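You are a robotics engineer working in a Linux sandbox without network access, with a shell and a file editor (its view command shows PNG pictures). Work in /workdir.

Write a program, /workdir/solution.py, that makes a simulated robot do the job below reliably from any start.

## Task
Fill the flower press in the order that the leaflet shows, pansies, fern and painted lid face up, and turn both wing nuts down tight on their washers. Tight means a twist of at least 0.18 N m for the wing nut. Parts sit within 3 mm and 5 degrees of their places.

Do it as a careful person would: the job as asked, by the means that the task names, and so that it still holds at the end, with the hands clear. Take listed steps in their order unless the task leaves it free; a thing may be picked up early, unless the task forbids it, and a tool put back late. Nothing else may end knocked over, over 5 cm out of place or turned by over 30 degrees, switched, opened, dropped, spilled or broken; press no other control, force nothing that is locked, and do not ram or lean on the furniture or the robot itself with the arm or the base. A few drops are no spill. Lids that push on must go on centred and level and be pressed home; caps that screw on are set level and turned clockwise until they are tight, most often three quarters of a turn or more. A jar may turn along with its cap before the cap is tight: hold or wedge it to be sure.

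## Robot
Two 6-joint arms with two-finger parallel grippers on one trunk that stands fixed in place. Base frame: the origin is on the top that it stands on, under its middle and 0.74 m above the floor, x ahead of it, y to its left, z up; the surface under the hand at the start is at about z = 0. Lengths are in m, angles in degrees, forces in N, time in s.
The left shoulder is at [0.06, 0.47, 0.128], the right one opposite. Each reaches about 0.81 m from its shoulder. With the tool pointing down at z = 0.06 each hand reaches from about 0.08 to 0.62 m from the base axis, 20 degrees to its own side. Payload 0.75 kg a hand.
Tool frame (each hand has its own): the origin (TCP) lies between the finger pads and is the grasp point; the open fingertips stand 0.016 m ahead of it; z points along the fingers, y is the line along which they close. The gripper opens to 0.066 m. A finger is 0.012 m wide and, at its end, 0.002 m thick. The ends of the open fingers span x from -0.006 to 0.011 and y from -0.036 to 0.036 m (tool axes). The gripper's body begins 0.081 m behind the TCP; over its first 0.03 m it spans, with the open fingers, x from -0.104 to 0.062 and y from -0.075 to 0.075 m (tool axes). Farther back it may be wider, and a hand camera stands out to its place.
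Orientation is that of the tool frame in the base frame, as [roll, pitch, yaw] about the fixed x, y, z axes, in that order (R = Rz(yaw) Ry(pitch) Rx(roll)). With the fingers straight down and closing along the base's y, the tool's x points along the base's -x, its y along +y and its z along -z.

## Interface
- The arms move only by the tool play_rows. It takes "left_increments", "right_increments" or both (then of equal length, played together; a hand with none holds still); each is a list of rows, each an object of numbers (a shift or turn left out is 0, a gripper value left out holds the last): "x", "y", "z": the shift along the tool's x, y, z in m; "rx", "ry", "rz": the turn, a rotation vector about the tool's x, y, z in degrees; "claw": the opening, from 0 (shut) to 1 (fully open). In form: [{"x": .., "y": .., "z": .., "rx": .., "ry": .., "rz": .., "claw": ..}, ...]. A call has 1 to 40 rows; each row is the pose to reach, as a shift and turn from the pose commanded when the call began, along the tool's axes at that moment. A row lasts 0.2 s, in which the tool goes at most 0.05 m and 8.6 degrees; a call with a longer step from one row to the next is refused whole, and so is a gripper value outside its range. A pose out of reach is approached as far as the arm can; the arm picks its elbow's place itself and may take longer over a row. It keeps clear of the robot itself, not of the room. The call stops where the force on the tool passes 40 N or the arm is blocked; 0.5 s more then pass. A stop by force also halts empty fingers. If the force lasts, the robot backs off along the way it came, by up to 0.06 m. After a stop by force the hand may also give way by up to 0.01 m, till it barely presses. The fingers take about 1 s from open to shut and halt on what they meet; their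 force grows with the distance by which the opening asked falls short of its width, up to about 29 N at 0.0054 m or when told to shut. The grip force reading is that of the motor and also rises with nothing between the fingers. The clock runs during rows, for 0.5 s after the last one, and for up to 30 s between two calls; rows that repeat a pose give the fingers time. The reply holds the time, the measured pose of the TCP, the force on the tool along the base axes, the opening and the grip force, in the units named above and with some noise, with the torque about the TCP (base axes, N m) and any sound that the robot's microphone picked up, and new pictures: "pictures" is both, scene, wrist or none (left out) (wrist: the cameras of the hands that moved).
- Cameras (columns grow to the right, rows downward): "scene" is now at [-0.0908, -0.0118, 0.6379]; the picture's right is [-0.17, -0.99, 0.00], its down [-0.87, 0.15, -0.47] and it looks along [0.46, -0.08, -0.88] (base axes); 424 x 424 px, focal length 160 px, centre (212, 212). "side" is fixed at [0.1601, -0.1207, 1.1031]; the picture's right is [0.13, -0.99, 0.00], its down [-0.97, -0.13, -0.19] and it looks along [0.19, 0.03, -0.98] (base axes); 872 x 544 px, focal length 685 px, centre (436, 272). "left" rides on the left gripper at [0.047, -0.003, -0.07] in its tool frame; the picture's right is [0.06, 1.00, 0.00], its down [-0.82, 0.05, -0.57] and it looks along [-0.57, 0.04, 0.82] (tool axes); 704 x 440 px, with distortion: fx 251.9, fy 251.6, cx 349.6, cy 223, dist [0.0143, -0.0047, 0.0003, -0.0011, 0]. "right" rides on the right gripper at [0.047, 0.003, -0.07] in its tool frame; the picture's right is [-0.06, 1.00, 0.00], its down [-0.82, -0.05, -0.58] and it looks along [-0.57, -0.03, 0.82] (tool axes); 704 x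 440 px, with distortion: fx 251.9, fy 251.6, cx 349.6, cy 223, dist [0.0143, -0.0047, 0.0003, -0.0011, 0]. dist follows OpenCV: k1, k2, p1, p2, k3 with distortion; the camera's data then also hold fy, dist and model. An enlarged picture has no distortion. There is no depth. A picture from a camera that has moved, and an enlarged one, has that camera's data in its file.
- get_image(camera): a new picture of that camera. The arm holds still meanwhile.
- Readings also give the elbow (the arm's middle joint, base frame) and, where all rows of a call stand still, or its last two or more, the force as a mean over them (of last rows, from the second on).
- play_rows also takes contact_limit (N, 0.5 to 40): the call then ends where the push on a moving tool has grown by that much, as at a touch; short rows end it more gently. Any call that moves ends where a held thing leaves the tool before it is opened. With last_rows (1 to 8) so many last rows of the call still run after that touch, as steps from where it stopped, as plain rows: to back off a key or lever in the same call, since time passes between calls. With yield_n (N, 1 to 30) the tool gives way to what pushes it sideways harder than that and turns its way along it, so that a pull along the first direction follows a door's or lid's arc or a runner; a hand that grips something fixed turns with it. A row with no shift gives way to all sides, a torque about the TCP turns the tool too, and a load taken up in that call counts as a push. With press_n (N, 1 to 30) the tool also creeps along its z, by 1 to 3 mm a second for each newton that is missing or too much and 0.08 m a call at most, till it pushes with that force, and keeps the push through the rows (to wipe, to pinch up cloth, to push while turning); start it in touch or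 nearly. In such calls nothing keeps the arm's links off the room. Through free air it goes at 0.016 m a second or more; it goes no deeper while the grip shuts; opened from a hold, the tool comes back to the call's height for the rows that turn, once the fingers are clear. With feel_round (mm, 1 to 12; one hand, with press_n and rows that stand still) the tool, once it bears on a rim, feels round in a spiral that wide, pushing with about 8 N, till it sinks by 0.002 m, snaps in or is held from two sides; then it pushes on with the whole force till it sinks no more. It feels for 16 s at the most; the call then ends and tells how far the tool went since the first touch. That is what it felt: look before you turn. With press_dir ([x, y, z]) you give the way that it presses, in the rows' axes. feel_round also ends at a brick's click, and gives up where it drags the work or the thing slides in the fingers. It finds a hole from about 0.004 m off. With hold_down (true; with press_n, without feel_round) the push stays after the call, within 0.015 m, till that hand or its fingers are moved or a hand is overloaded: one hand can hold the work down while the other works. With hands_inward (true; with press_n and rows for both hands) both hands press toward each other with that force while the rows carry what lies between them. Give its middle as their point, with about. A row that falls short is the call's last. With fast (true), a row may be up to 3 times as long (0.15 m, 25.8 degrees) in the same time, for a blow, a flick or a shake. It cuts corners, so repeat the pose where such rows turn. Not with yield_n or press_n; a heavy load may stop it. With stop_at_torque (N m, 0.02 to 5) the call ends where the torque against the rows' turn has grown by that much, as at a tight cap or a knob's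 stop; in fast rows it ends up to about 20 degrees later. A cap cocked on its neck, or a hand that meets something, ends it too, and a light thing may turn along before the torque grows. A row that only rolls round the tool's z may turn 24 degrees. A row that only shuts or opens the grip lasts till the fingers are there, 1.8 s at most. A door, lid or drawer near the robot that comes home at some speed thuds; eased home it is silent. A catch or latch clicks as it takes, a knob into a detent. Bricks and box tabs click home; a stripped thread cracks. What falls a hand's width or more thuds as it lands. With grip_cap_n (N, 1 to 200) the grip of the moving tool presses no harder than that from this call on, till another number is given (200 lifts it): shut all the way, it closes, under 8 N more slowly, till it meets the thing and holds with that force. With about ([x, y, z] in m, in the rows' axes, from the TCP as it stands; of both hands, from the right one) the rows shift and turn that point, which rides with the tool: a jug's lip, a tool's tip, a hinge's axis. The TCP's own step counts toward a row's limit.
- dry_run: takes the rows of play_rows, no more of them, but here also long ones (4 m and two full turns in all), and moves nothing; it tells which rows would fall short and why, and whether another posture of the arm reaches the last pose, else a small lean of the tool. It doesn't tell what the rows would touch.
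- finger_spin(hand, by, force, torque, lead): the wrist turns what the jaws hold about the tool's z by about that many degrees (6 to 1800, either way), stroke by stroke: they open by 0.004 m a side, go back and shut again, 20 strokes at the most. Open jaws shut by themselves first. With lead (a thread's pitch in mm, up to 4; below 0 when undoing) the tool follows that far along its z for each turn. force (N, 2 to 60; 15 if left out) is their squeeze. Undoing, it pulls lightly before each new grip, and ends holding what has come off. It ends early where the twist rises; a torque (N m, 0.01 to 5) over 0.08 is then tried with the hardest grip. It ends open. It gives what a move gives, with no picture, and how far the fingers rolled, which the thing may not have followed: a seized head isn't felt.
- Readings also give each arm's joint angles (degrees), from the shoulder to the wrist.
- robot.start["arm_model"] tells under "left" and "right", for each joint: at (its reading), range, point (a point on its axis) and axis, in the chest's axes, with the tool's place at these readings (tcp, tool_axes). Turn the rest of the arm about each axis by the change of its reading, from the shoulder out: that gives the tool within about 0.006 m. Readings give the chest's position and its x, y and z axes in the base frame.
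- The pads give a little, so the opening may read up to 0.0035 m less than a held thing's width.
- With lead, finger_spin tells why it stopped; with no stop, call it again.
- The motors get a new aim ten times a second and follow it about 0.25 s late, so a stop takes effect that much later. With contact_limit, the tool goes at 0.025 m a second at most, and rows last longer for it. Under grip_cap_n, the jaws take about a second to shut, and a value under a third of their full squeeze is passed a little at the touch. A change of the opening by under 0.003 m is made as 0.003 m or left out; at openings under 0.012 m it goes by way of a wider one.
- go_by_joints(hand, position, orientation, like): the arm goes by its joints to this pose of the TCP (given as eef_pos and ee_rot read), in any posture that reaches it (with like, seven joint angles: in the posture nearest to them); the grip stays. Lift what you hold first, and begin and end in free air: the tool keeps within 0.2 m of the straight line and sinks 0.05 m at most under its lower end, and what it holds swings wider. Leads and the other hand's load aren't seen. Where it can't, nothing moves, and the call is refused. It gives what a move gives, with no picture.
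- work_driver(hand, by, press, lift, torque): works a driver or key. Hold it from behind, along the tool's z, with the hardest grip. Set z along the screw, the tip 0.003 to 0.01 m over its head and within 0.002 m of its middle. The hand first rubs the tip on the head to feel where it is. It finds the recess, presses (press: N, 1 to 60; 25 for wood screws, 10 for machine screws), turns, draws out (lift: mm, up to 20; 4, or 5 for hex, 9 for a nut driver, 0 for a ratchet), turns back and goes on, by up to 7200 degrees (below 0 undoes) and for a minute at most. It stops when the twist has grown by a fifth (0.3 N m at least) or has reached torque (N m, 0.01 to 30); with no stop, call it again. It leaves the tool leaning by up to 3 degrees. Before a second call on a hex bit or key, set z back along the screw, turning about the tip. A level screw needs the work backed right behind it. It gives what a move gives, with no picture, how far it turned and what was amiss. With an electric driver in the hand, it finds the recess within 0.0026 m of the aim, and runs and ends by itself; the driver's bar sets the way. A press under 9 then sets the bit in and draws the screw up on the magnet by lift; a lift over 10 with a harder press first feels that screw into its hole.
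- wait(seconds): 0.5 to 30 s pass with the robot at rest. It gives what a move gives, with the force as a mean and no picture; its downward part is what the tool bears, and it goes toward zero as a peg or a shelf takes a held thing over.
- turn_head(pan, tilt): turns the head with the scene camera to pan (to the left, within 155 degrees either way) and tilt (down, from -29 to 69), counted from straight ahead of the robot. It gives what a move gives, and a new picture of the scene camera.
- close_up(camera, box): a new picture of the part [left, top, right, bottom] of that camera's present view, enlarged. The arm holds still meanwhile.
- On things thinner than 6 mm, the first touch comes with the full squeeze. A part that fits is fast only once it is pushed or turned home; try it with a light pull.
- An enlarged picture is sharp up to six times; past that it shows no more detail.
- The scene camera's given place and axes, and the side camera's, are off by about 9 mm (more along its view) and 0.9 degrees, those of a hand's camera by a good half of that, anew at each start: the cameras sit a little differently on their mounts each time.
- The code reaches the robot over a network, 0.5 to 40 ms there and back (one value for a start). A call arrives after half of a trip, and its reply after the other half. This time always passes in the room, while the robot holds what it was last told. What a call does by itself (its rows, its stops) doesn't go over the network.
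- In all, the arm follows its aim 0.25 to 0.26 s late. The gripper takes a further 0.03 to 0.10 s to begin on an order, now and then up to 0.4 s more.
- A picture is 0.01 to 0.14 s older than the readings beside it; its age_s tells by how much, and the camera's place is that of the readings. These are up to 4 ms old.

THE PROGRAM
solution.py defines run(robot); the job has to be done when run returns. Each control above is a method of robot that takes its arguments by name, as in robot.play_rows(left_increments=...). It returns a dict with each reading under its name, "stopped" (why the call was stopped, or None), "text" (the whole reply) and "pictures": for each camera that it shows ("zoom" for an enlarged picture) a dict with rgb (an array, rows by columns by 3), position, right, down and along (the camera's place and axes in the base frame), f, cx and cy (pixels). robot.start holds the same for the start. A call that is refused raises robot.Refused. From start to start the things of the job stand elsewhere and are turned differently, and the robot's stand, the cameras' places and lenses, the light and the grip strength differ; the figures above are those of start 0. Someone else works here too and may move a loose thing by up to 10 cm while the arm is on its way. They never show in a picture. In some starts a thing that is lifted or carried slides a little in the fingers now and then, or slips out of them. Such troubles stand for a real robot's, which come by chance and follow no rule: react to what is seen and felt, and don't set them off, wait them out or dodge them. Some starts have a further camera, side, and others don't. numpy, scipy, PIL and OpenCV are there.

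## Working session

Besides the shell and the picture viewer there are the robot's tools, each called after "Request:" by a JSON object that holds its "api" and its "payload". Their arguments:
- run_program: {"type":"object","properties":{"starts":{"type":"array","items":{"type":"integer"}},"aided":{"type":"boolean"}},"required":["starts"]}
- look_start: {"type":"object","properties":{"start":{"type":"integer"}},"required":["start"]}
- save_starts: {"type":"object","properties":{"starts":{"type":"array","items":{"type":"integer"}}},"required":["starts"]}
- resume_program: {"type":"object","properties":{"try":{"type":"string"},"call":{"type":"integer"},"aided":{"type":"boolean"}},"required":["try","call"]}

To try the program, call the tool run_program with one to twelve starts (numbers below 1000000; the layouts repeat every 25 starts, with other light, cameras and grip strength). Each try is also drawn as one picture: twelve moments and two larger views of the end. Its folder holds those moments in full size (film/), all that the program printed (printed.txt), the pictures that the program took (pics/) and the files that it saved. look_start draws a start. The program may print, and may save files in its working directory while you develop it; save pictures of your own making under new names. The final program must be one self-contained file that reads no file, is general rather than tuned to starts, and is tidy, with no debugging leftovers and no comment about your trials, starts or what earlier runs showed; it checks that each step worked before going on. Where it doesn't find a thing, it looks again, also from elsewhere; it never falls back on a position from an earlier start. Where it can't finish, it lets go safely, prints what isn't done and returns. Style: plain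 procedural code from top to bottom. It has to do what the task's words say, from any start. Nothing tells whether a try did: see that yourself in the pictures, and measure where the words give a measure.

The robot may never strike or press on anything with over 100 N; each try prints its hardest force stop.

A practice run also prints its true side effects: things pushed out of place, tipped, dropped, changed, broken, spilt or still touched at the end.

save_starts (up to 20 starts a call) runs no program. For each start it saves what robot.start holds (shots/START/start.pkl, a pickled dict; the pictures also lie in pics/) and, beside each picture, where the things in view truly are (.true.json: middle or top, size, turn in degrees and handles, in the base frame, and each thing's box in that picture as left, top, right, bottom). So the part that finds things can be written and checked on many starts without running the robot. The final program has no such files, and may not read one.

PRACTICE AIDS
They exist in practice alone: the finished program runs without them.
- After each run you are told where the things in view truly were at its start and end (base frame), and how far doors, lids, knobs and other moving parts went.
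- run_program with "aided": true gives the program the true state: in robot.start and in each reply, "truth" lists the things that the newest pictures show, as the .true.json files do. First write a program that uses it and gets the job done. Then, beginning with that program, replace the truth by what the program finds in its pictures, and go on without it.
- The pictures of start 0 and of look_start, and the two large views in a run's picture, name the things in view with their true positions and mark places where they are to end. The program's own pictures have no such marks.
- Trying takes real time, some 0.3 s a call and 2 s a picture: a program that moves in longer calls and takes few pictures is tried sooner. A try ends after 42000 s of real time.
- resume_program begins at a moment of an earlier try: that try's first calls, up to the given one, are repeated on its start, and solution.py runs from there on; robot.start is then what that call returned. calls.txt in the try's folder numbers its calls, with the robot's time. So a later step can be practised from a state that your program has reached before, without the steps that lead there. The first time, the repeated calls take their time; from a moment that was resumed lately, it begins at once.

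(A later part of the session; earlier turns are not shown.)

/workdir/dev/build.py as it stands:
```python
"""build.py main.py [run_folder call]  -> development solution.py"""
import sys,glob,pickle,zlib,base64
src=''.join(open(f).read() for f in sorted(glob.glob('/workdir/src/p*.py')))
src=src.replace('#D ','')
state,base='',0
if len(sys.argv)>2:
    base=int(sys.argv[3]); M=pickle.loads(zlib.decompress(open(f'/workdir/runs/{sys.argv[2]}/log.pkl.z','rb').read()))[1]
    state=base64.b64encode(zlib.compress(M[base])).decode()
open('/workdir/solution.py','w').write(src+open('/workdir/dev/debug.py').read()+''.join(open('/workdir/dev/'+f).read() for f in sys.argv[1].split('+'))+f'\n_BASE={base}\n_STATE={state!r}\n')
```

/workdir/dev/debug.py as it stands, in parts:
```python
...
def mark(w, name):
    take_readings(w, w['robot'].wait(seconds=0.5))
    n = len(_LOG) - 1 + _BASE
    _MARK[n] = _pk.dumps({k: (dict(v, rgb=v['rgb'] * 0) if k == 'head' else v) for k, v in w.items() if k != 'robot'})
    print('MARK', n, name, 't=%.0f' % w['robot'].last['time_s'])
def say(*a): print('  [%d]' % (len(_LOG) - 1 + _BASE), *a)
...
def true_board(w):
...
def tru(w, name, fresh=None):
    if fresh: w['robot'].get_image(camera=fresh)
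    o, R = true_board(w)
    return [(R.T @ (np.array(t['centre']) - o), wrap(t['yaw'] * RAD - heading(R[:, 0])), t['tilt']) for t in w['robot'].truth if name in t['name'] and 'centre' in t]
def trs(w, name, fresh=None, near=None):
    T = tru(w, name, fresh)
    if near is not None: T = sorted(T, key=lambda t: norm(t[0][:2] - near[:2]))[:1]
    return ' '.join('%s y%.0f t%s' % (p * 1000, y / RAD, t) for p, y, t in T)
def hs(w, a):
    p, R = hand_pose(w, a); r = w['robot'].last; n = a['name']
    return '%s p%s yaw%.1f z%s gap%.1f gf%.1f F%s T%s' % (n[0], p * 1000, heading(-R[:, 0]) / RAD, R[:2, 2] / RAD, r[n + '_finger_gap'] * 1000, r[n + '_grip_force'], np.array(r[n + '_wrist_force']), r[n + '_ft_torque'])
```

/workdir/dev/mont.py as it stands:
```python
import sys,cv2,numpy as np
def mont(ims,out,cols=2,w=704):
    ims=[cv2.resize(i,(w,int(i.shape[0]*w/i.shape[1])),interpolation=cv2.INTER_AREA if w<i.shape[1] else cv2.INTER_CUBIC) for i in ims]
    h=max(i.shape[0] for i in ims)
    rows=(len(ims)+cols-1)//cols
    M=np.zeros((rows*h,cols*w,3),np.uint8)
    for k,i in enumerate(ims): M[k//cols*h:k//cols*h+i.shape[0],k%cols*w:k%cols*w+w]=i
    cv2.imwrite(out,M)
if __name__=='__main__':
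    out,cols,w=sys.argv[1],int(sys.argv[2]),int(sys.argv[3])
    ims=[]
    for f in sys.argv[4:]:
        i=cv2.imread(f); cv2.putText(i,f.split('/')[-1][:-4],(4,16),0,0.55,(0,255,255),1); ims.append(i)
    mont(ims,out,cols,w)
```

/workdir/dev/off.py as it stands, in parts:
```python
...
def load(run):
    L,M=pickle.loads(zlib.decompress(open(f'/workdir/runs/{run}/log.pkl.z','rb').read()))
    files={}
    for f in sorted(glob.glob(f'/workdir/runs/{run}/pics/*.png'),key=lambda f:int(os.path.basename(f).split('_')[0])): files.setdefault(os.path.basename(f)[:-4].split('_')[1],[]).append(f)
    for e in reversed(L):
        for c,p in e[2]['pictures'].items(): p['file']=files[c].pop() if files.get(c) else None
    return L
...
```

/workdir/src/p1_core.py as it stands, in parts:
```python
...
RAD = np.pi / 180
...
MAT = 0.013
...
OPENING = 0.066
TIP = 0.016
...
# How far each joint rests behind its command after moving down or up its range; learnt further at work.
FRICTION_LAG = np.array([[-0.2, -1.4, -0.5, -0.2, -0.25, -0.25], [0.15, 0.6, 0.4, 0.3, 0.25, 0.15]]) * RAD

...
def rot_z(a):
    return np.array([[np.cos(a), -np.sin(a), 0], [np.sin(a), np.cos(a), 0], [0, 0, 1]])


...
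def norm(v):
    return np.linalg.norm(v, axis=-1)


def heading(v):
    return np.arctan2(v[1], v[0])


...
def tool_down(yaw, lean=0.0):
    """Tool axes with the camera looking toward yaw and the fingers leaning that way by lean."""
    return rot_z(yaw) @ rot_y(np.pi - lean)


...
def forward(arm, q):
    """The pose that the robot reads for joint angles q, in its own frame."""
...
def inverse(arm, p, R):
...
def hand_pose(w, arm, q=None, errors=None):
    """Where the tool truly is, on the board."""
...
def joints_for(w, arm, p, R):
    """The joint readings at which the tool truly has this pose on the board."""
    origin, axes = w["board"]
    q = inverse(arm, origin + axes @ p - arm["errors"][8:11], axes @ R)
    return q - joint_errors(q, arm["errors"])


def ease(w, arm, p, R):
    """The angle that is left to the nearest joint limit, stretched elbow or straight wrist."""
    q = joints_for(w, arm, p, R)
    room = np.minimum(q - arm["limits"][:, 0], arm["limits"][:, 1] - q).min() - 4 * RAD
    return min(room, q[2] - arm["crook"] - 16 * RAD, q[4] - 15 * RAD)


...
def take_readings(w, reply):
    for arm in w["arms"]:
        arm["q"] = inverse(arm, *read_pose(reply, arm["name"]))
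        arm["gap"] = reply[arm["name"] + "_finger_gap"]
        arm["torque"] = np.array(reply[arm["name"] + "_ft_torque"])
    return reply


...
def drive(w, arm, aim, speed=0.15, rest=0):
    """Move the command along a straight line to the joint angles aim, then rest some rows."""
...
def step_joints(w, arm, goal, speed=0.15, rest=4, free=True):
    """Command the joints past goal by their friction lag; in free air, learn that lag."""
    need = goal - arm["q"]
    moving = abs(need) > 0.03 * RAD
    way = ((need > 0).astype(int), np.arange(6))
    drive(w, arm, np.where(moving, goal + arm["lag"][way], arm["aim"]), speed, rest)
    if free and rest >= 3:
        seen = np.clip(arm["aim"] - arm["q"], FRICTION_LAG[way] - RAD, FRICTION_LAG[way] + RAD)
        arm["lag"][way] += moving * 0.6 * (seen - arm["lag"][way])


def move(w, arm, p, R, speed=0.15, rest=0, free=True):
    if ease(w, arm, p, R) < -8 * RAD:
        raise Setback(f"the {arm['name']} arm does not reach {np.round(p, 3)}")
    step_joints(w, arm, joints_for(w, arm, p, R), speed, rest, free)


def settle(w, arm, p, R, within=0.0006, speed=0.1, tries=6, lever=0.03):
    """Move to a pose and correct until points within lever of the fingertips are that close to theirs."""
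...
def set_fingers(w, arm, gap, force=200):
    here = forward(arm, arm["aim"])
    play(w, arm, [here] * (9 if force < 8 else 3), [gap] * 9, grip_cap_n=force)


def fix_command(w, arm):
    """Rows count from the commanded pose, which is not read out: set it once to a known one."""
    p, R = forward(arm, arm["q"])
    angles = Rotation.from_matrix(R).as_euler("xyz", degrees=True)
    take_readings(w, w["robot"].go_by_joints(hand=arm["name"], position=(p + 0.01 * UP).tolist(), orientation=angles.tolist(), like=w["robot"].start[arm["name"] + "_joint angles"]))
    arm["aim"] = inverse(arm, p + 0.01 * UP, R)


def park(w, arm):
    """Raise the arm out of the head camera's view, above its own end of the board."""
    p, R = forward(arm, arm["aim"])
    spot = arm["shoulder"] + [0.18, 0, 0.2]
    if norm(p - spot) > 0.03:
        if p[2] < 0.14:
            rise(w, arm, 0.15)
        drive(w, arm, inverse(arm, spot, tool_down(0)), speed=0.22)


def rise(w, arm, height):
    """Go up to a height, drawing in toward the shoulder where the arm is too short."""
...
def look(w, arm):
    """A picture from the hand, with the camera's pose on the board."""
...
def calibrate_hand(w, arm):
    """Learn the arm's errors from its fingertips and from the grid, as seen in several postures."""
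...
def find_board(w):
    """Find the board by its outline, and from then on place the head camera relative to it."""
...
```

Request:
{"api": "run_program", "payload": {"starts": [0,3], "aided": true}}

```text
start 0: the program ran to its end; ended at 0 s after 1 calls; force stops 0; side effects: none; picture: runs/008_start0/film.png
truly, at the start (base frame, m): flower press base middle [0.438, -0.142, 0.05], turned 125.0 degrees; corrugated card middle [0.398, 0.015, 0.023], turned -180.0 degrees; pansy blotter middle [0.398, -0.381, 0.023], turned -180.0 degrees; felt pad middle [0.398, -0.297, 0.023], turned -180.0 degrees; corrugated card middle [0.398, 0.183, 0.023], turned -180.0 degrees; fern blotter middle [0.398, 0.099, 0.023], turned -180.0 degrees; felt pad middle [0.397, 0.267, 0.023], turned -180.0 degrees; corrugated card middle [0.399, -0.549, 0.023], turned -180.0 degrees; painted press lid middle [0.398, -0.465, 0.027], turned -180.0 degrees; thick washer middle [0.308, -0.046, 0.023], turned 90.0 degrees; thick washer middle [0.308, -0.236, 0.023], turned 90.0 degrees; wing nut middle [0.257, -0.189, 0.02], turned -97.0 degrees; wing nut middle [0.251, -0.259, 0.02], turned 125.0 degrees; flower press project board middle [0.378, -0.141, 0.011], turned -90.0 degrees
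truly, at the end (base frame, m): flower press base middle [0.438, -0.142, 0.05], turned 125.0 degrees; corrugated card middle [0.398, 0.015, 0.023], turned -180.0 degrees; pansy blotter middle [0.398, -0.381, 0.023], turned -180.0 degrees; felt pad middle [0.398, -0.297, 0.023], turned -180.0 degrees; corrugated card middle [0.398, 0.183, 0.023], turned -180.0 degrees; fern blotter middle [0.398, 0.099, 0.023], turned -180.0 degrees; felt pad middle [0.397, 0.267, 0.023], turned -180.0 degrees; corrugated card middle [0.399, -0.549, 0.023], turned -180.0 degrees; painted press lid middle [0.398, -0.465, 0.027], turned -180.0 degrees; thick washer middle [0.308, -0.046, 0.023], turned 90.0 degrees; thick washer middle [0.308, -0.236, 0.023], turned 90.0 degrees; wing nut middle [0.257, -0.189, 0.02], turned -97.0 degrees; wing nut middle [0.251, -0.259, 0.02], turned 125.0 degrees; flower press project board middle [0.378, -0.141, 0.011], turned -90.0 degrees
Traceback (most recent call last):
  File "solution.py", line 588, in run
    main(w, bool(_STATE))
    ~~~~^^^^^^^^^^^^^^^^^
  File "solution.py", line 622, in main
    fix_command(w, a); say(w['robot'].last['text'][:300], (a['aim'] - a['q']) / RAD)
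    ~~~~~~~~~~~^^^^^^
  File "solution.py", line 262, in fix_command
    take_readings(w, w["robot"].go_by_joints(hand=arm["name"], position=(p + 0.01 * UP).tolist(), orientation=angles.tolist(), like=w["robot"].start[arm["name"] + "_joint angles"]))
                     ~~~~~~~~~~~~~~~~~~~~~~~^^^^^^^^^^^^^^^^^^^^^^^^^^^^^^^^^^^^^^^^^^^^^^^^^^^^^^^^^^^^^^^^^^^^^^^^^^^^^^^^^^^^^^^^^^^^^^^^^^^^^^^^^^^^^^^^^^^^^^^^^^^^^^^^^^^^^^^^
  File "solution.py", line 568, in call
    rep = getattr(s._r, name)(**kw); s._keep(name, kw, rep)
Refused: it found no way there; nothing moved

start 3: the program ran to its end; ended at 232 s after 144 calls; force stops 0; side effects: none; picture: runs/008_start3/film.png
truly, at the start (base frame, m): flower press base middle [0.456, -0.03, 0.05], turned 15.0 degrees; corrugated card middle [0.397, 0.065, 0.023], turned -180.0 degrees; pansy blotter middle [0.398, -0.331, 0.023], turned -180.0 degrees; felt pad middle [0.398, -0.247, 0.023], turned -180.0 degrees; corrugated card middle [0.397, 0.233, 0.023], turned -180.0 degrees; fern blotter middle [0.397, 0.149, 0.023], turned -180.0 degrees; felt pad middle [0.397, 0.317, 0.023], turned -180.0 degrees; corrugated card middle [0.398, -0.499, 0.023], turned -180.0 degrees; painted press lid middle [0.398, -0.415, 0.027], turned -180.0 degrees; thick washer middle [0.307, 0.004, 0.023], turned 90.0 degrees; thick washer middle [0.308, -0.186, 0.023], turned 90.0 degrees; wing nut middle [0.253, 0.196, 0.02], turned 13.0 degrees; wing nut middle [0.215, 0.007, 0.02], turned -131.0 degrees; flower press project board middle [0.377, -0.091, 0.011], turned -90.0 degrees; red cloth weight middle [0.663, 0.238, 0.05], turned 90.0 degrees; flower press leaflet middle [0.727, -0.108,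 0.133], turned -90.0 degrees
truly, at the end (base frame, m): flower press base middle [0.456, -0.03, 0.05], turned 15.0 degrees; corrugated card middle [0.397, 0.065, 0.023], turned -180.0 degrees; pansy blotter middle [0.398, -0.331, 0.023], turned -180.0 degrees; felt pad middle [0.398, -0.247, 0.023], turned -180.0 degrees; corrugated card middle [0.397, 0.233, 0.023], turned -180.0 degrees; fern blotter middle [0.397, 0.149, 0.023], turned -180.0 degrees; felt pad middle [0.397, 0.317, 0.023], turned -180.0 degrees; corrugated card middle [0.398, -0.499, 0.023], turned -180.0 degrees; painted press lid middle [0.398, -0.415, 0.027], turned -180.0 degrees; thick washer middle [0.307, 0.004, 0.023], turned 90.0 degrees; thick washer middle [0.308, -0.186, 0.023], turned 90.0 degrees; wing nut middle [0.253, 0.196, 0.02], turned 13.0 degrees; wing nut middle [0.215, 0.007, 0.02], turned -131.0 degrees; dress form middle [0.65, 0.62, 0.424], turned to -0.0 degrees (shut 0.0, open 360.0)
truly, parts that move: dress form turns from 0 (shut) to 360 (open) degrees: -0 at the start, -0 to -0 on the way, -0 at the end
  [1] time_s: 0.8
left_eef_pos: [0.3221, 0.148, 0.2645]
left_ee_rot: [179.0, -0.8, 180.0]
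left_wrist_force: [-8.5, 11.6, -7.3]
left_ft_torque: [-0.19, -0.19, -0.02]
left_finger_gap: 0.066
left_grip_force: 0.0
left_joint angles: [50.9, 12.9, 0.0, 66.1, 0.0, 102.2, 50.8]
left_elbow: [0.139, 0.373, 0.407]
ri [-0.  -0.1 -0.9 -0.   0.4 -0. ]
  [3] time_s: 4.3
left_eef_pos: [0.2449, 0.4685, 0.3241]
left_ee_rot: [179.9, -1.3, 179.9]
left_wrist_force: [5.6, -1.5, 2.6]
left_ft_torque: [-0.06, -0.26, -0.05]
left_finger_gap: 0.066
left_grip_force: 0.0
left_joint angles: [0.5, -28.7, 0.0, 98.4, -0.1, 111.6, 0.4]
left_elbow: [-0.032, 0.4711, 0.4201]
 [-0.  -0.2 -1.  -0.1  0.4 -0. ]
```

```bash
cd /workdir; cat > dev/t14.py <<'EOF'
import pickle,numpy as np,cv2
D=pickle.load(open('runs/008_start3/lags.pkl','rb')); RAD=np.pi/180
im=np.full((2*300,6*250,3),255,np.uint8); cols=[(0,0,255),(0,160,0),(255,0,0),(0,0,0)]
ps=sorted(set(d[1] for d in D))
for n,p,q0,a0,q,a in D:
    r=int(n=='right')
    for j in range(6):
        dq=(q-q0)[j]/RAD; lag=(a-q)[j]/RAD; sx=[150,40,70,100,100,100][j]; sy=[200,60,100,200,200,200][j]
        cv2.circle(im,(int(j*250+125+dq*sx),int(r*300+150-lag*sy)),2,cols[ps.index(p)],-1)
        cv2.line(im,(j*250,r*300+150),(j*250+250,r*300+150),(200,200,200)); cv2.line(im,(j*250+125,r*300),(j*250+125,r*300+300),(200,200,200))
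        cv2.putText(im,'j%d x+-%.1f y+-%.2f'%(j+1,125/sx,150/sy),(j*250+2,r*300+12),0,0.45,(0,0,0))
cv2.imwrite('pics/a1.png',im); print(ps)
EOF
python3 dev/t14.py
```

```text
[(0.23, -0.06, 0.15), (0.23, 0.0, 0.15), (0.23, 0.25, 0.12), (0.36, 0.3, 0.13)]
```

View /workdir/pics/a1.png

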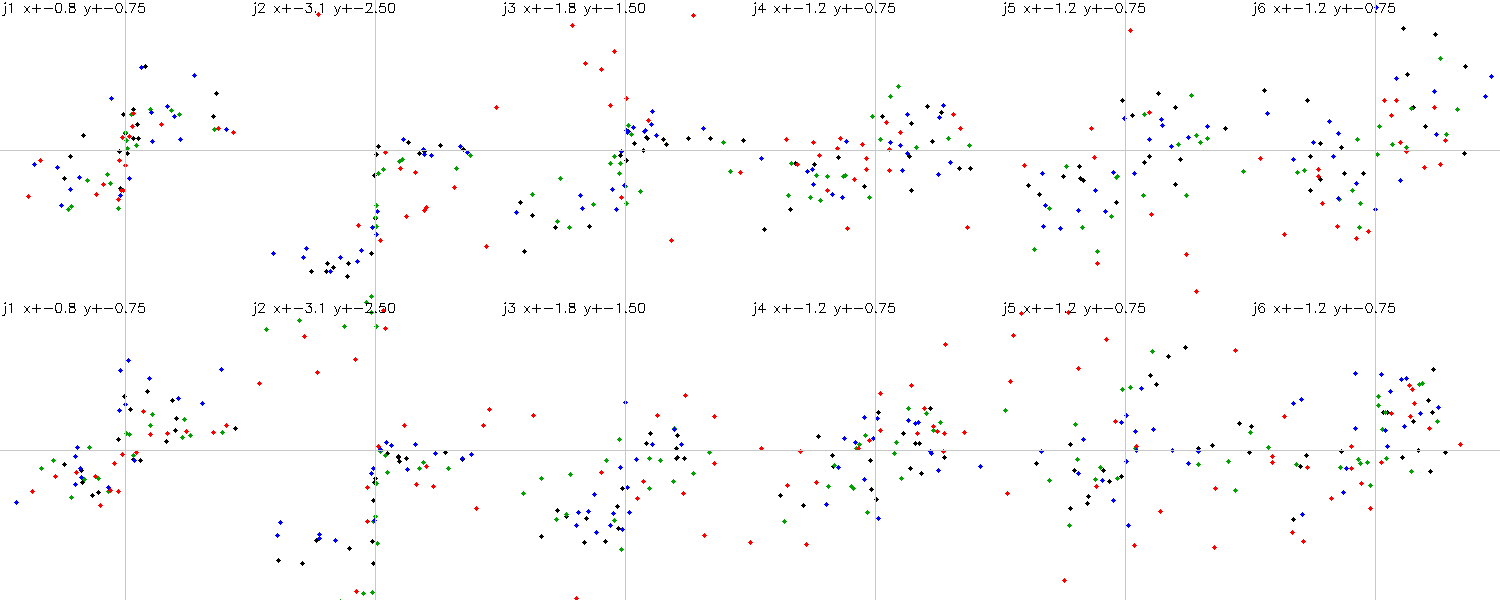

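```bash
cd /workdir; python3 - <<'EOF'
s=open('src/p1_core.py').read()
a=s.index('def fix_command'); b=s.index('def park(')
s=s[:a]+'''def fix_command(w, arm):
    """Rows count from the commanded pose, which is not read out: in free air, set it to a known one."""
    p, R = forward(arm, arm["aim"])
    angles = Rotation.from_matrix(R).as_euler("xyz", degrees=True)
    try:
        take_readings(w, w["robot"].go_by_joints(hand=arm["name"], position=p.tolist(), orientation=angles.tolist(), like=arm["joints"]))
    except w["robot"].Refused:
        pass


'''+s[b:]
s=s.replace('''        arm["gap"] = reply[arm["name"] + "_finger_gap"]
''','''        arm["joints"] = reply[arm["name"] + "_joint angles"]
        arm["gap"] = reply[arm["name"] + "_finger_gap"]
''')
s=s.replace('''        drive(w, arm, inverse(arm, spot, tool_down(0)), speed=0.22)
''','''        drive(w, arm, inverse(arm, spot, tool_down(0)), speed=0.22)
        fix_command(w, arm)
''')
s=s.replace('FRICTION_LAG = np.array([[-0.2, -1.4, -0.5, -0.2, -0.25, -0.25], [0.15, 0.6, 0.4, 0.3, 0.25, 0.15]]) * RAD',
'FRICTION_LAG = np.array([[-0.15, -2.0, -0.7, -0.12, -0.18, -0.12], [0.15, -0.1, 0.1, 0.12, 0.12, 0.15]]) * RAD\nLAG_RANGE = np.array([0.25, 1.0, 0.7, 0.3, 0.3, 0.25]) * RAD')
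s=s.replace('''FRICTION_LAG[way] - RAD, FRICTION_LAG[way] + RAD)
        arm["lag"][way] += moving * 0.6 *''','''FRICTION_LAG[way] - LAG_RANGE, FRICTION_LAG[way] + LAG_RANGE)
        arm["lag"][way] += moving * 0.4 *''')
open('src/p1_core.py','w').write(s)
EOF
cat > dev/e6.py <<'EOF'
def best_yaw(w, a, p, yaw, period=np.pi):
    return max((yaw + k * period for k in range(int(round(2 * np.pi / period)))), key=lambda y: ease(w, a, p, tool_down(y)) - 0.05 * abs(joints_for(w, a, p, tool_down(y))[5]))
def shift(w, a, d, speed=0.03, rest=3):
    p, R = hand_pose(w, a); move(w, a, p + d, R, speed, rest, free=False)
def main(w, resumed):
    L, Rr = w['arms']; a = Rr
    if not resumed:
        true_board(w)
        for a in w['arms']: park(w, a)
        find_board(w)
        for a in w['arms']:
            calibrate_hand(w, a); park(w, a)
        mark(w, 'calibrated')
    a = Rr
    for y in (-0.408, -0.324, -0.24, -0.156):
        c = np.array([0.02 - 0.035, y, 0.034])
        move(w, a, c + [0, 0, 0.04], tool_down(0))
        n = len(_LOG); settle(w, a, c + [0, 0, 0.025], tool_down(0), within=0.0006); n = len(_LOG) - n
        shift(w, a, [0, 0, -0.025], 0.05); say(n, hs(w, a))
        set_fingers(w, a, 0); shift(w, a, [0, 0, 0.02]); look(w, a); say(hs(w, a), trs(w, '', near=c + [0.035, 0, 0]))
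        settle(w, a, c + [0, 0, 0.008], tool_down(0), within=0.0006); shift(w, a, [0, 0, -0.008])
        set_fingers(w, a, OPENING); rise(w, a, 0.075)
    mark(w, 'gripped')
    (c, yaw, _) = min(tru(w, 'wing nut', 'side'), key=lambda t: t[0][1] * -1)
    axis = rot_z(yaw - np.pi / 2)[:, 0]; tip = c + 0.0052 * axis
    at = np.array([0.003, 0, TIP - 0.0035])
    def poses(y, s): return [(tip + [0, 0, dz] - R @ at, R) for dz, R in ((0, tool_down(y, s * 35 * RAD)), (0.009, tool_down(y, -s * 35 * RAD)))]
    opts = [(heading(-axis), 1), (heading(axis), -1)]
    say('nut', c * 1000, yaw / RAD, [[ease(w, a, *P) / RAD for P in poses(*o)] for o in opts])
    y, s = max(opts, key=lambda o: min(ease(w, a, *P) for P in poses(*o)))
    (p0, R0), (p1, R1) = poses(y, s)
    move(w, a, tip + [0, 0, 0.1], tool_down(y)); set_fingers(w, a, 0.05); look(w, a)
    settle(w, a, p0 + [0, 0, 0.02], R0); look(w, a); settle(w, a, p0 + [0, 0, 0.012], R0); shift(w, a, [0, 0, -0.012]); look(w, a); say(hs(w, a), p0 * 1000)
    set_fingers(w, a, 0, 15); shift(w, a, [0, 0, 0.025]); look(w, a); say(hs(w, a), trs(w, 'wing nut', near=c))
    move(w, a, tip + [0, 0, 0.04], tool_down(y))
    settle(w, a, p1 + [0, 0, 0.012], R1, within=0.002); look(w, a); say(hs(w, a), trs(w, 'wing nut', near=c))
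    shift(w, a, [0, 0, -0.012]); look(w, a); say(hs(w, a), trs(w, 'wing nut', near=c))
    set_fingers(w, a, 0.05); shift(w, a, [0, 0, 0.03]); move(w, a, tip + [0, 0, 0.06], tool_down(y), rest=3); look(w, a); say(hs(w, a), trs(w, 'wing nut', near=c))
    mark(w, 'upright')
    (c, yaw, _) = min(tru(w, 'wing nut'), key=lambda t: norm(t[0] - c))
    p = np.r_[c[:2], MAT + 0.0151 - 0.010 + TIP]; R = tool_down(best_yaw(w, a, p, yaw + np.pi / 2))
    settle(w, a, p + [0, 0, 0.02], R, within=0.0004); look(w, a); shift(w, a, [0, 0, -0.02])
    set_fingers(w, a, 0, 15); shift(w, a, [0, 0, 0.09], 0.1); look(w, a); say(hs(w, a), trs(w, 'wing nut', near=c))
    (b, yaw, _), = tru(w, 'press base', 'side')
    stud = min((b + k * 0.08 * rot_z(yaw)[:, 0] for k in (1, -1)), key=lambda s: s[1])
    p = np.r_[stud[:2], p[2] + 0.087 - MAT + 0.003]; R = tool_down(heading(b - stud))
    move(w, a, p + [0, 0, 0.015], R); settle(w, a, p, R, within=0.0004); look(w, a); say(hs(w, a), trs(w, 'wing nut', near=stud), stud * 1000)
    mark(w, 'over stud')
    shift(w, a, [0, 0, -0.007]); look(w, a); say(hs(w, a), trs(w, 'wing nut', near=stud))
    mark(w, 'on stud')
    r = w['robot'].finger_spin(hand='right', by=720, lead=1.0); take_readings(w, r); say(r['text'][-500:]); say(trs(w, 'wing nut', 'right', near=stud), hs(w, a))
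EOF
python3 dev/build.py e6.py
```

```text
(no output)
```

Request:
{"api": "run_program", "payload": {"starts": [0], "aided": true}}

```text
start 0: the program ran to its end; ended at 89 s after 40 calls; force stops 0; side effects: press card3 is still touched; picture: runs/009_start0/film.png
truly, at the start (base frame, m): flower press base middle [0.438, -0.142, 0.05], turned 125.0 degrees; corrugated card middle [0.398, 0.015, 0.023], turned -180.0 degrees; pansy blotter middle [0.398, -0.381, 0.023], turned -180.0 degrees; felt pad middle [0.398, -0.297, 0.023], turned -180.0 degrees; corrugated card middle [0.398, 0.183, 0.023], turned -180.0 degrees; fern blotter middle [0.398, 0.099, 0.023], turned -180.0 degrees; felt pad middle [0.397, 0.267, 0.023], turned -180.0 degrees; corrugated card middle [0.399, -0.549, 0.023], turned -180.0 degrees; painted press lid middle [0.398, -0.465, 0.027], turned -180.0 degrees; thick washer middle [0.308, -0.046, 0.023], turned 90.0 degrees; thick washer middle [0.308, -0.236, 0.023], turned 90.0 degrees; wing nut middle [0.257, -0.189, 0.02], turned -97.0 degrees; wing nut middle [0.251, -0.259, 0.02], turned 125.0 degrees; flower press project board middle [0.378, -0.141, 0.011], turned -90.0 degrees
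truly, at the end (base frame, m): flower press base middle [0.438, -0.142, 0.05], turned 125.0 degrees; corrugated card middle [0.398, 0.015, 0.023], turned -180.0 degrees; pansy blotter middle [0.398, -0.381, 0.023], turned -180.0 degrees; felt pad middle [0.398, -0.297, 0.023], turned -180.0 degrees; corrugated card middle [0.398, 0.183, 0.023], turned -180.0 degrees; fern blotter middle [0.398, 0.099, 0.023], turned -180.0 degrees; felt pad middle [0.397, 0.267, 0.023], turned -180.0 degrees; corrugated card middle [0.398, -0.548, 0.042], turned 180.0 degrees; painted press lid middle [0.398, -0.465, 0.027], turned -180.0 degrees; thick washer middle [0.308, -0.046, 0.023], turned 90.0 degrees; thick washer middle [0.308, -0.236, 0.023], turned 90.0 degrees; wing nut middle [0.257, -0.187, 0.02], turned -97.0 degrees; wing nut middle [0.25, -0.257, 0.02], turned 125.0 degrees; shallow basket middle [0.705, -0.46, 0.03], turned 90.0 degrees; yellow baby t-shirt middle [0.709, -0.463, 0.036], its own corners (two of the hem, then the upper outer ends) [[0.686, -0.425, 0.005], [0.766, -0.426, 0.006], [0.704, -0.553, 0.005], [0.635, -0.432, 0.006]], the middle of its top edge [0.656, -0.479, 0.01], 23% lying open; loom shuttle middle [0.63, -0.793, 0.109], turned -90.0 degrees
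truly, parts that move: dress form turns from 0 (shut) to 360 (open) degrees: -0 at the start, -0 to -0 on the way, -0 at the end
MARK 33 calibrated t=77
  [36] 1 r p[ -15.4 -407.2   33.7] yaw0.4 z[-0.2 -0.1] gap65.9 gf0.0 F[-0.7  0.1  3.4] T[-0.04, 0.15, 0.08]
Traceback (most recent call last):
  File "solution.py", line 593, in run
    main(w, bool(_STATE))
    ~~~~^^^^^^^^^^^^^^^^^
  File "solution.py", line 642, in main
    set_fingers(w, a, 0); shift(w, a, [0, 0, 0.02]); look(w, a); say(hs(w, a), trs(w, '', near=c + [0.035, 0, 0]))
                                                                               ~~~^^^^^^^^^^^^^^^^^^^^^^^^^^^^^^^
  File "solution.py", line 617, in trs
    T = tru(w, name, fresh)
  File "solution.py", line 615, in tru
    return [(R.T @ (np.array(t['centre']) - o), wrap(t['yaw'] * RAD - heading(R[:, 0])), t['tilt']) for t in w['robot'].truth if name in t['name'] and 'centre' in t]
                                                     ~^^^^^^^
KeyError: 'yaw'
```

```bash
cd /workdir; cat runs/009_start0/printed.txt | head -40; cd runs/009_start0/pics; python3 /workdir/dev/mont.py /workdir/pics/a1.png 3 600 $(ls *_right.png | tail -12)
```

```text
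MARK 33 calibrated t=77
  [36] 1 r p[ -15.4 -407.2   33.7] yaw0.4 z[-0.2 -0.1] gap65.9 gf0.0 F[-0.7  0.1  3.4] T[-0.04, 0.15, 0.08]
Traceback (most recent call last):
  File "solution.py", line 593, in run
    main(w, bool(_STATE))
    ~~~~^^^^^^^^^^^^^^^^^
  File "solution.py", line 642, in main
    set_fingers(w, a, 0); shift(w, a, [0, 0, 0.02]); look(w, a); say(hs(w, a), trs(w, '', near=c + [0.035, 0, 0]))
                                                                               ~~~^^^^^^^^^^^^^^^^^^^^^^^^^^^^^^^
  File "solution.py", line 617, in trs
    T = tru(w, name, fresh)
  File "solution.py", line 615, in tru
    return [(R.T @ (np.array(t['centre']) - o), wrap(t['yaw'] * RAD - heading(R[:, 0])), t['tilt']) for t in w['robot'].truth if name in t['name'] and 'centre' in t]
                                                     ~^^^^^^^
KeyError: 'yaw'
```

View /workdir/pics/a1.png

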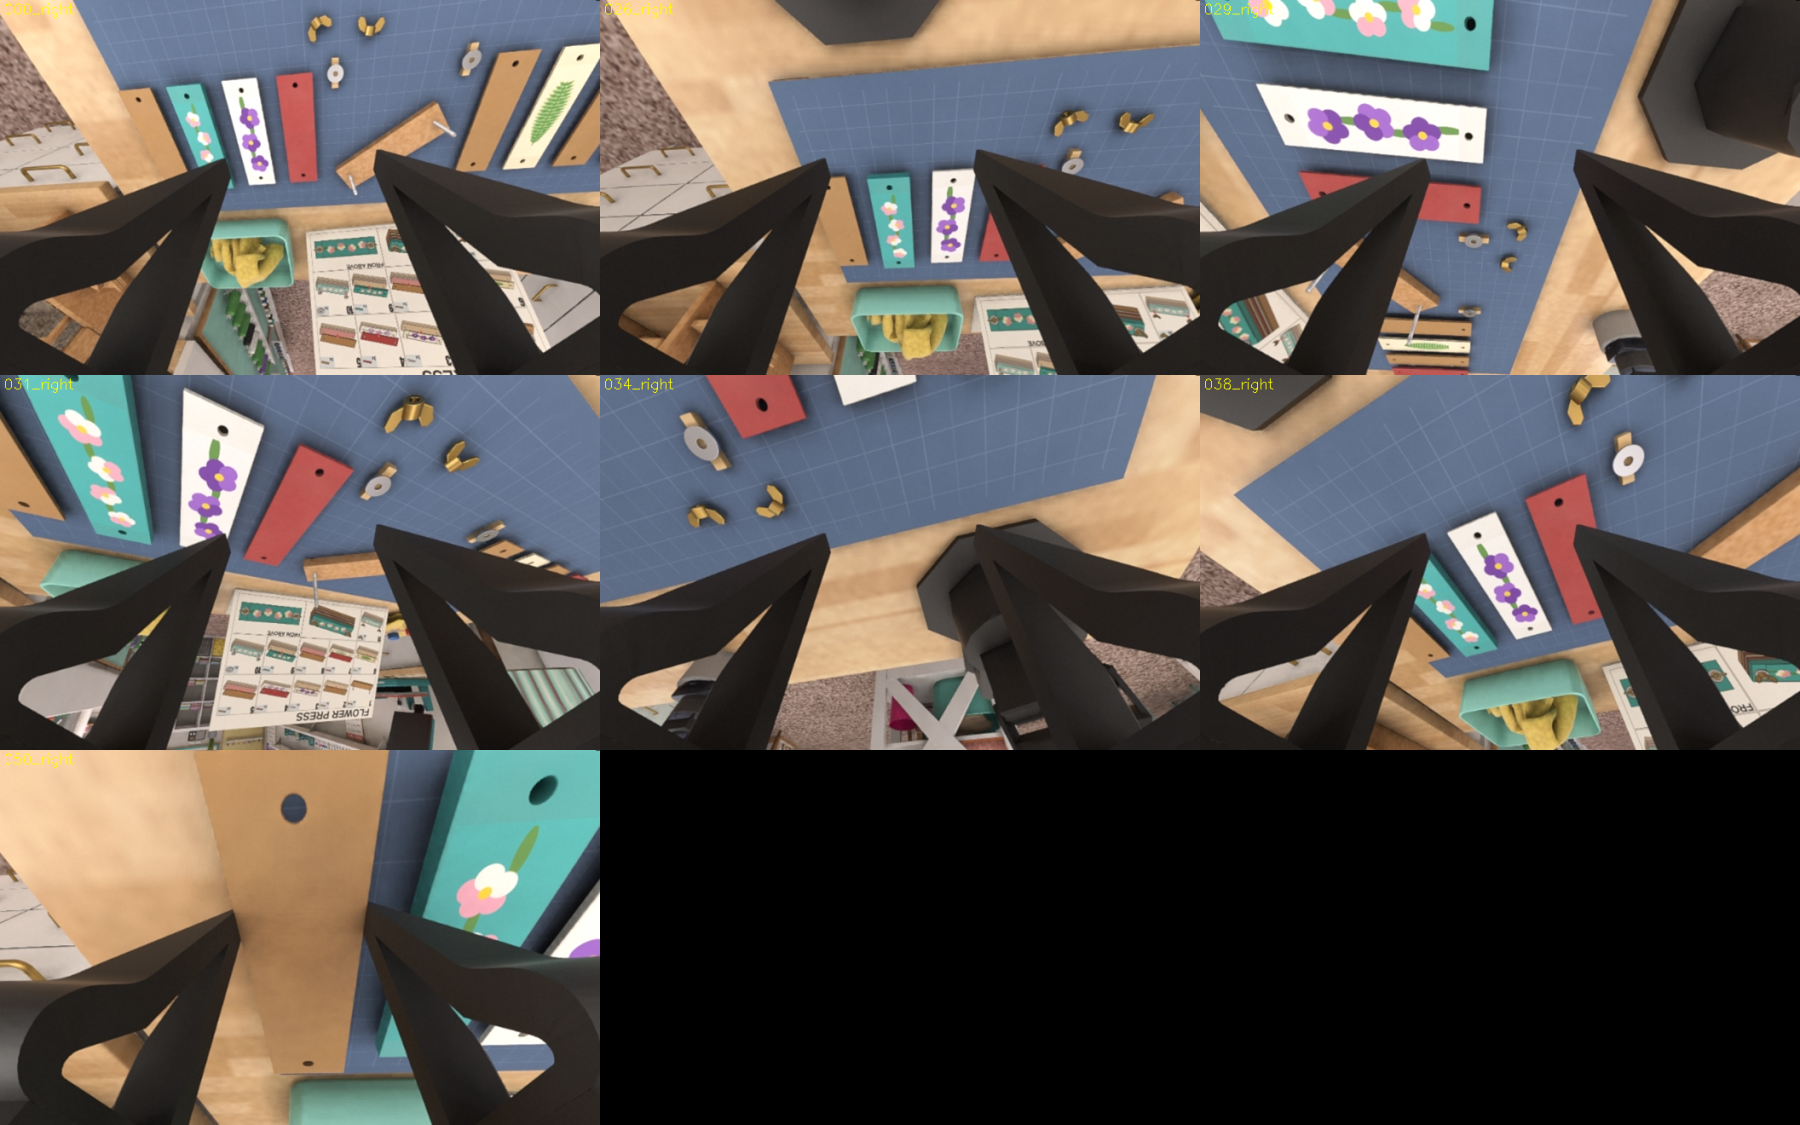

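```bash
cd /workdir; sed -i "s/if name in t\['name'\] and 'centre' in t\]/if name in t['name'] and 'centre' in t and 'yaw' in t]/" dev/debug.py; python3 dev/build.py e6.py 009_start0 33
```

```text
(no output)
```

Request:
{"api": "resume_program", "payload": {"try": "009_start0", "call": 33, "aided": true}}

```text
start 0: the program ran to its end; ended at 196 s after 78 calls; force stops 0; side effects: press nut1 is still touched; picture: runs/010_start0/film.png
truly, at the start (base frame, m): flower press base middle [0.438, -0.142, 0.05], turned 125.0 degrees; corrugated card middle [0.398, 0.015, 0.023], turned -180.0 degrees; pansy blotter middle [0.398, -0.381, 0.023], turned -180.0 degrees; felt pad middle [0.398, -0.297, 0.023], turned -180.0 degrees; corrugated card middle [0.398, 0.183, 0.023], turned -180.0 degrees; fern blotter middle [0.398, 0.099, 0.023], turned -180.0 degrees; felt pad middle [0.397, 0.267, 0.023], turned -180.0 degrees; corrugated card middle [0.399, -0.549, 0.023], turned -180.0 degrees; painted press lid middle [0.398, -0.465, 0.027], turned -180.0 degrees; thick washer middle [0.308, -0.046, 0.023], turned 90.0 degrees; thick washer middle [0.308, -0.236, 0.023], turned 90.0 degrees; wing nut middle [0.257, -0.189, 0.02], turned -97.0 degrees; wing nut middle [0.251, -0.259, 0.02], turned 125.0 degrees; flower press project board middle [0.378, -0.141, 0.011], turned -90.0 degrees
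truly, at the end (base frame, m): flower press base middle [0.438, -0.142, 0.05], turned 125.0 degrees; corrugated card middle [0.398, 0.015, 0.023], turned -180.0 degrees; pansy blotter middle [0.399, -0.381, 0.023], turned 179.0 degrees; felt pad middle [0.399, -0.296, 0.023], turned 180.0 degrees; corrugated card middle [0.398, 0.183, 0.023], turned -180.0 degrees; fern blotter middle [0.398, 0.099, 0.023], turned -180.0 degrees; felt pad middle [0.397, 0.267, 0.023], turned -180.0 degrees; corrugated card middle [0.399, -0.549, 0.023], turned 179.0 degrees; painted press lid middle [0.399, -0.464, 0.027], turned -179.0 degrees; thick washer middle [0.308, -0.046, 0.023], turned 90.0 degrees; thick washer middle [0.308, -0.236, 0.023], turned 90.0 degrees; wing nut middle [0.259, -0.182, 0.02], turned -130.0 degrees; wing nut middle [0.25, -0.257, 0.02], turned 125.0 degrees; flower press project board middle [0.378, -0.141, 0.011], turned -90.0 degrees; dress form middle [0.65, 0.62, 0.424], turned to -0.0 degrees (shut 0.0, open 360.0)
truly, parts that move: dress form turns from 0 (shut) to 360 (open) degrees: -0 at the start, -0 to -0 on the way, -0 at the end
407.5   51.3] yaw0.6 z[-0.3 -0. ] gap52.9 gf29.1 F[-0.3 -0.3 -6.6] T[-0.01, -0.25, -0.03] [  20.5 -407.    41. ] y180 t0
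  [47] 1 r p[ -15.3 -324.5   34.6] yaw0.2 z[0.3 0.1] gap65.9 gf0.0 F[0.3 0.6 5.1] T[-0.05, 0.22, -0.03]
  [51] r p[ -15.3 -324.8   53. ] yaw-0.0 z[-0.2  0.1] gap53.3 gf28.9 F[ 1.   0.4 -6.2] T[-0.08, -0.04, 0.03] [  19.6 -324.    46. ] y180 t0
  [63] 3 r p[ -15.9 -240.    33.3] yaw-0.1 z[-0.4  0.3] gap65.9 gf0.0 F[1.  1.1 4.4] T[-0.12, 0.23, 0.07]
  [67] r p[ -15.2 -240.3   51.6] yaw0.0 z[-0.6  0.2] gap52.9 gf29.5 F[ 0.3 -0.5 -6.3] T[0.13, -0.23, -0.06] [  19.7 -240.    42. ] y180 t0
  [80] 5 r p[ -14.7 -155.9   35.4] yaw-0.0 z[ 0.  -0.3] gap65.9 gf0.1 F[1.5 0.1 4.2] T[-0.06, 0.25, -0.02]
  [84] r p[ -14.  -155.3   54.1] yaw-0.1 z[-0.1 -0.5] gap52.9 gf29.1 F[ 0.6 -0.1 -6.2] T[0.08, -0.22, 0.03] [  20.8 -155.    42. ] y180 t0
MARK 94 gripped t=174
  [95] nut [-121.1  -45.8   20. ] -97.06615239193926 [[np.float64(34.21118833148113), np.float64(42.9503491801048)], [np.float64(34.18146044502897), np.float64(26.690249555178507)]]
  [109] r p[-130.4  -44.1   31.6] yaw-7.0 z[32.7 -4. ] gap50.0 gf0.0 F[-0.9  0.8  6.9] T[-0.18, 0.04, -0.16] [-130.9  -44.6   32. ]
  [111] STOPPED stopped in row 5 (right hand): the held thing left the tool; the commanded pose is now the measured one
Traceback (most recent call last):
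  File "solution.py", line 593, in run
    main(w, bool(_STATE))
    ~~~~^^^^^^^^^^^^^^^^^
  File "solution.py", line 656, in main
    set_fingers(w, a, 0, 15); shift(w, a, [0, 0, 0.025]); look(w, a); say(hs(w, a), trs(w, 'wing nut', near=c))
                              ~~~~~^^^^^^^^^^^^^^^^^^^^^
  File "solution.py", line 626, in shift
    p, R = hand_pose(w, a); move(w, a, p + d, R, speed, rest, free=False)
                            ~~~~^^^^^^^^^^^^^^^^^^^^^^^^^^^^^^^^^^^^^^^^^
  File "solution.py", line 231, in move
    step_joints(w, arm, joints_for(w, arm, p, R), speed, rest, free)
    ~~~~~~~~~~~^^^^^^^^^^^^^^^^^^^^^^^^^^^^^^^^^^^^^^^^^^^^^^^^^^^^^
  File "solution.py", line 222, in step_joints
    drive(w, arm, np.where(moving, goal + arm["lag"][way], arm["aim"]), speed, rest)
    ~~~~~^^^^^^^^^^^^^^^^^^^^^^^^^^^^^^^^^^^^^^^^^^^^^^^^^^^^^^^^^^^^^^^^^^^^^^^^^^^
  File "solution.py", line 214, in drive
    raise Setback(f"the {arm['name']} arm was stopped: {reply['stopped']}")
<run_path>.Setback: the right arm was stopped: stopped in row 5 (right hand): the held thing left the tool; the commanded pose is now the measured one
```

```bash
cd /workdir; cat > dev/lastpics.sh <<'EOF'
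#!/bin/bash
# lastpics.sh run cam n cols width
cd /workdir/runs/$1/pics; python3 /workdir/dev/mont.py /workdir/pics/a1.png ${4:-2} ${5:-704} $(ls *_$2.png | sort -n | tail -$3)
EOF
chmod +x dev/lastpics.sh; dev/lastpics.sh 010_start0 right 3 2 704; ls runs/010_start0/film; python3 - <<'EOF'
import os; os.chdir('/workdir')
exec(open('dev/off.py').read())
L=load('010_start0')
for e in L[-3:]: print(e[0],e[2].get('right_finger_gap'),e[2].get('right_grip_force'),e[2].get('right_eef_pos'),e[2]['text'][-300:])
EOF
```

```text
00_0s.png
01_13s.png
02_39s.png
03_52s.png
04_72s.png
05_91s.png
06_103s.png
07_122s.png
08_138s.png
09_154s.png
10_182s.png
11_196s.png
get_image None None None taken
play_rows 0.034 13.0 [0.2452, -0.1863, 0.0298] joint angles: [76.1, 8.4, 0.0, 129.1, -48.1, 48.8, 116.0]
right_elbow: [0.0849, -0.37, 0.416]
right joints allow a turn about the tool's z of: [60.0, -290.0]
chest position: [-0.0, -0.0, 0.128]
chest axes: [[1.0, 0.0, 0.0001], [0.0, 1.0, -0.0001], [-0.0001, 0.0001, 1.0]]
head pan, tilt: [-7.9, 55.0]
play_rows 0.01 12.5 [0.2435, -0.1889, 0.0352] 18]
right joints allow a turn about the tool's z of: [60.0, -290.0]
chest position: [-0.0, -0.0, 0.128]
chest axes: [[1.0, 0.0, 0.0], [0.0, 1.0, 0.0], [0.0, 0.0, 1.0]]
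head pan, tilt: [-7.9, 55.0]
stopped in row 5 (right hand): the held thing left the tool; the commanded pose is now the measured one
```

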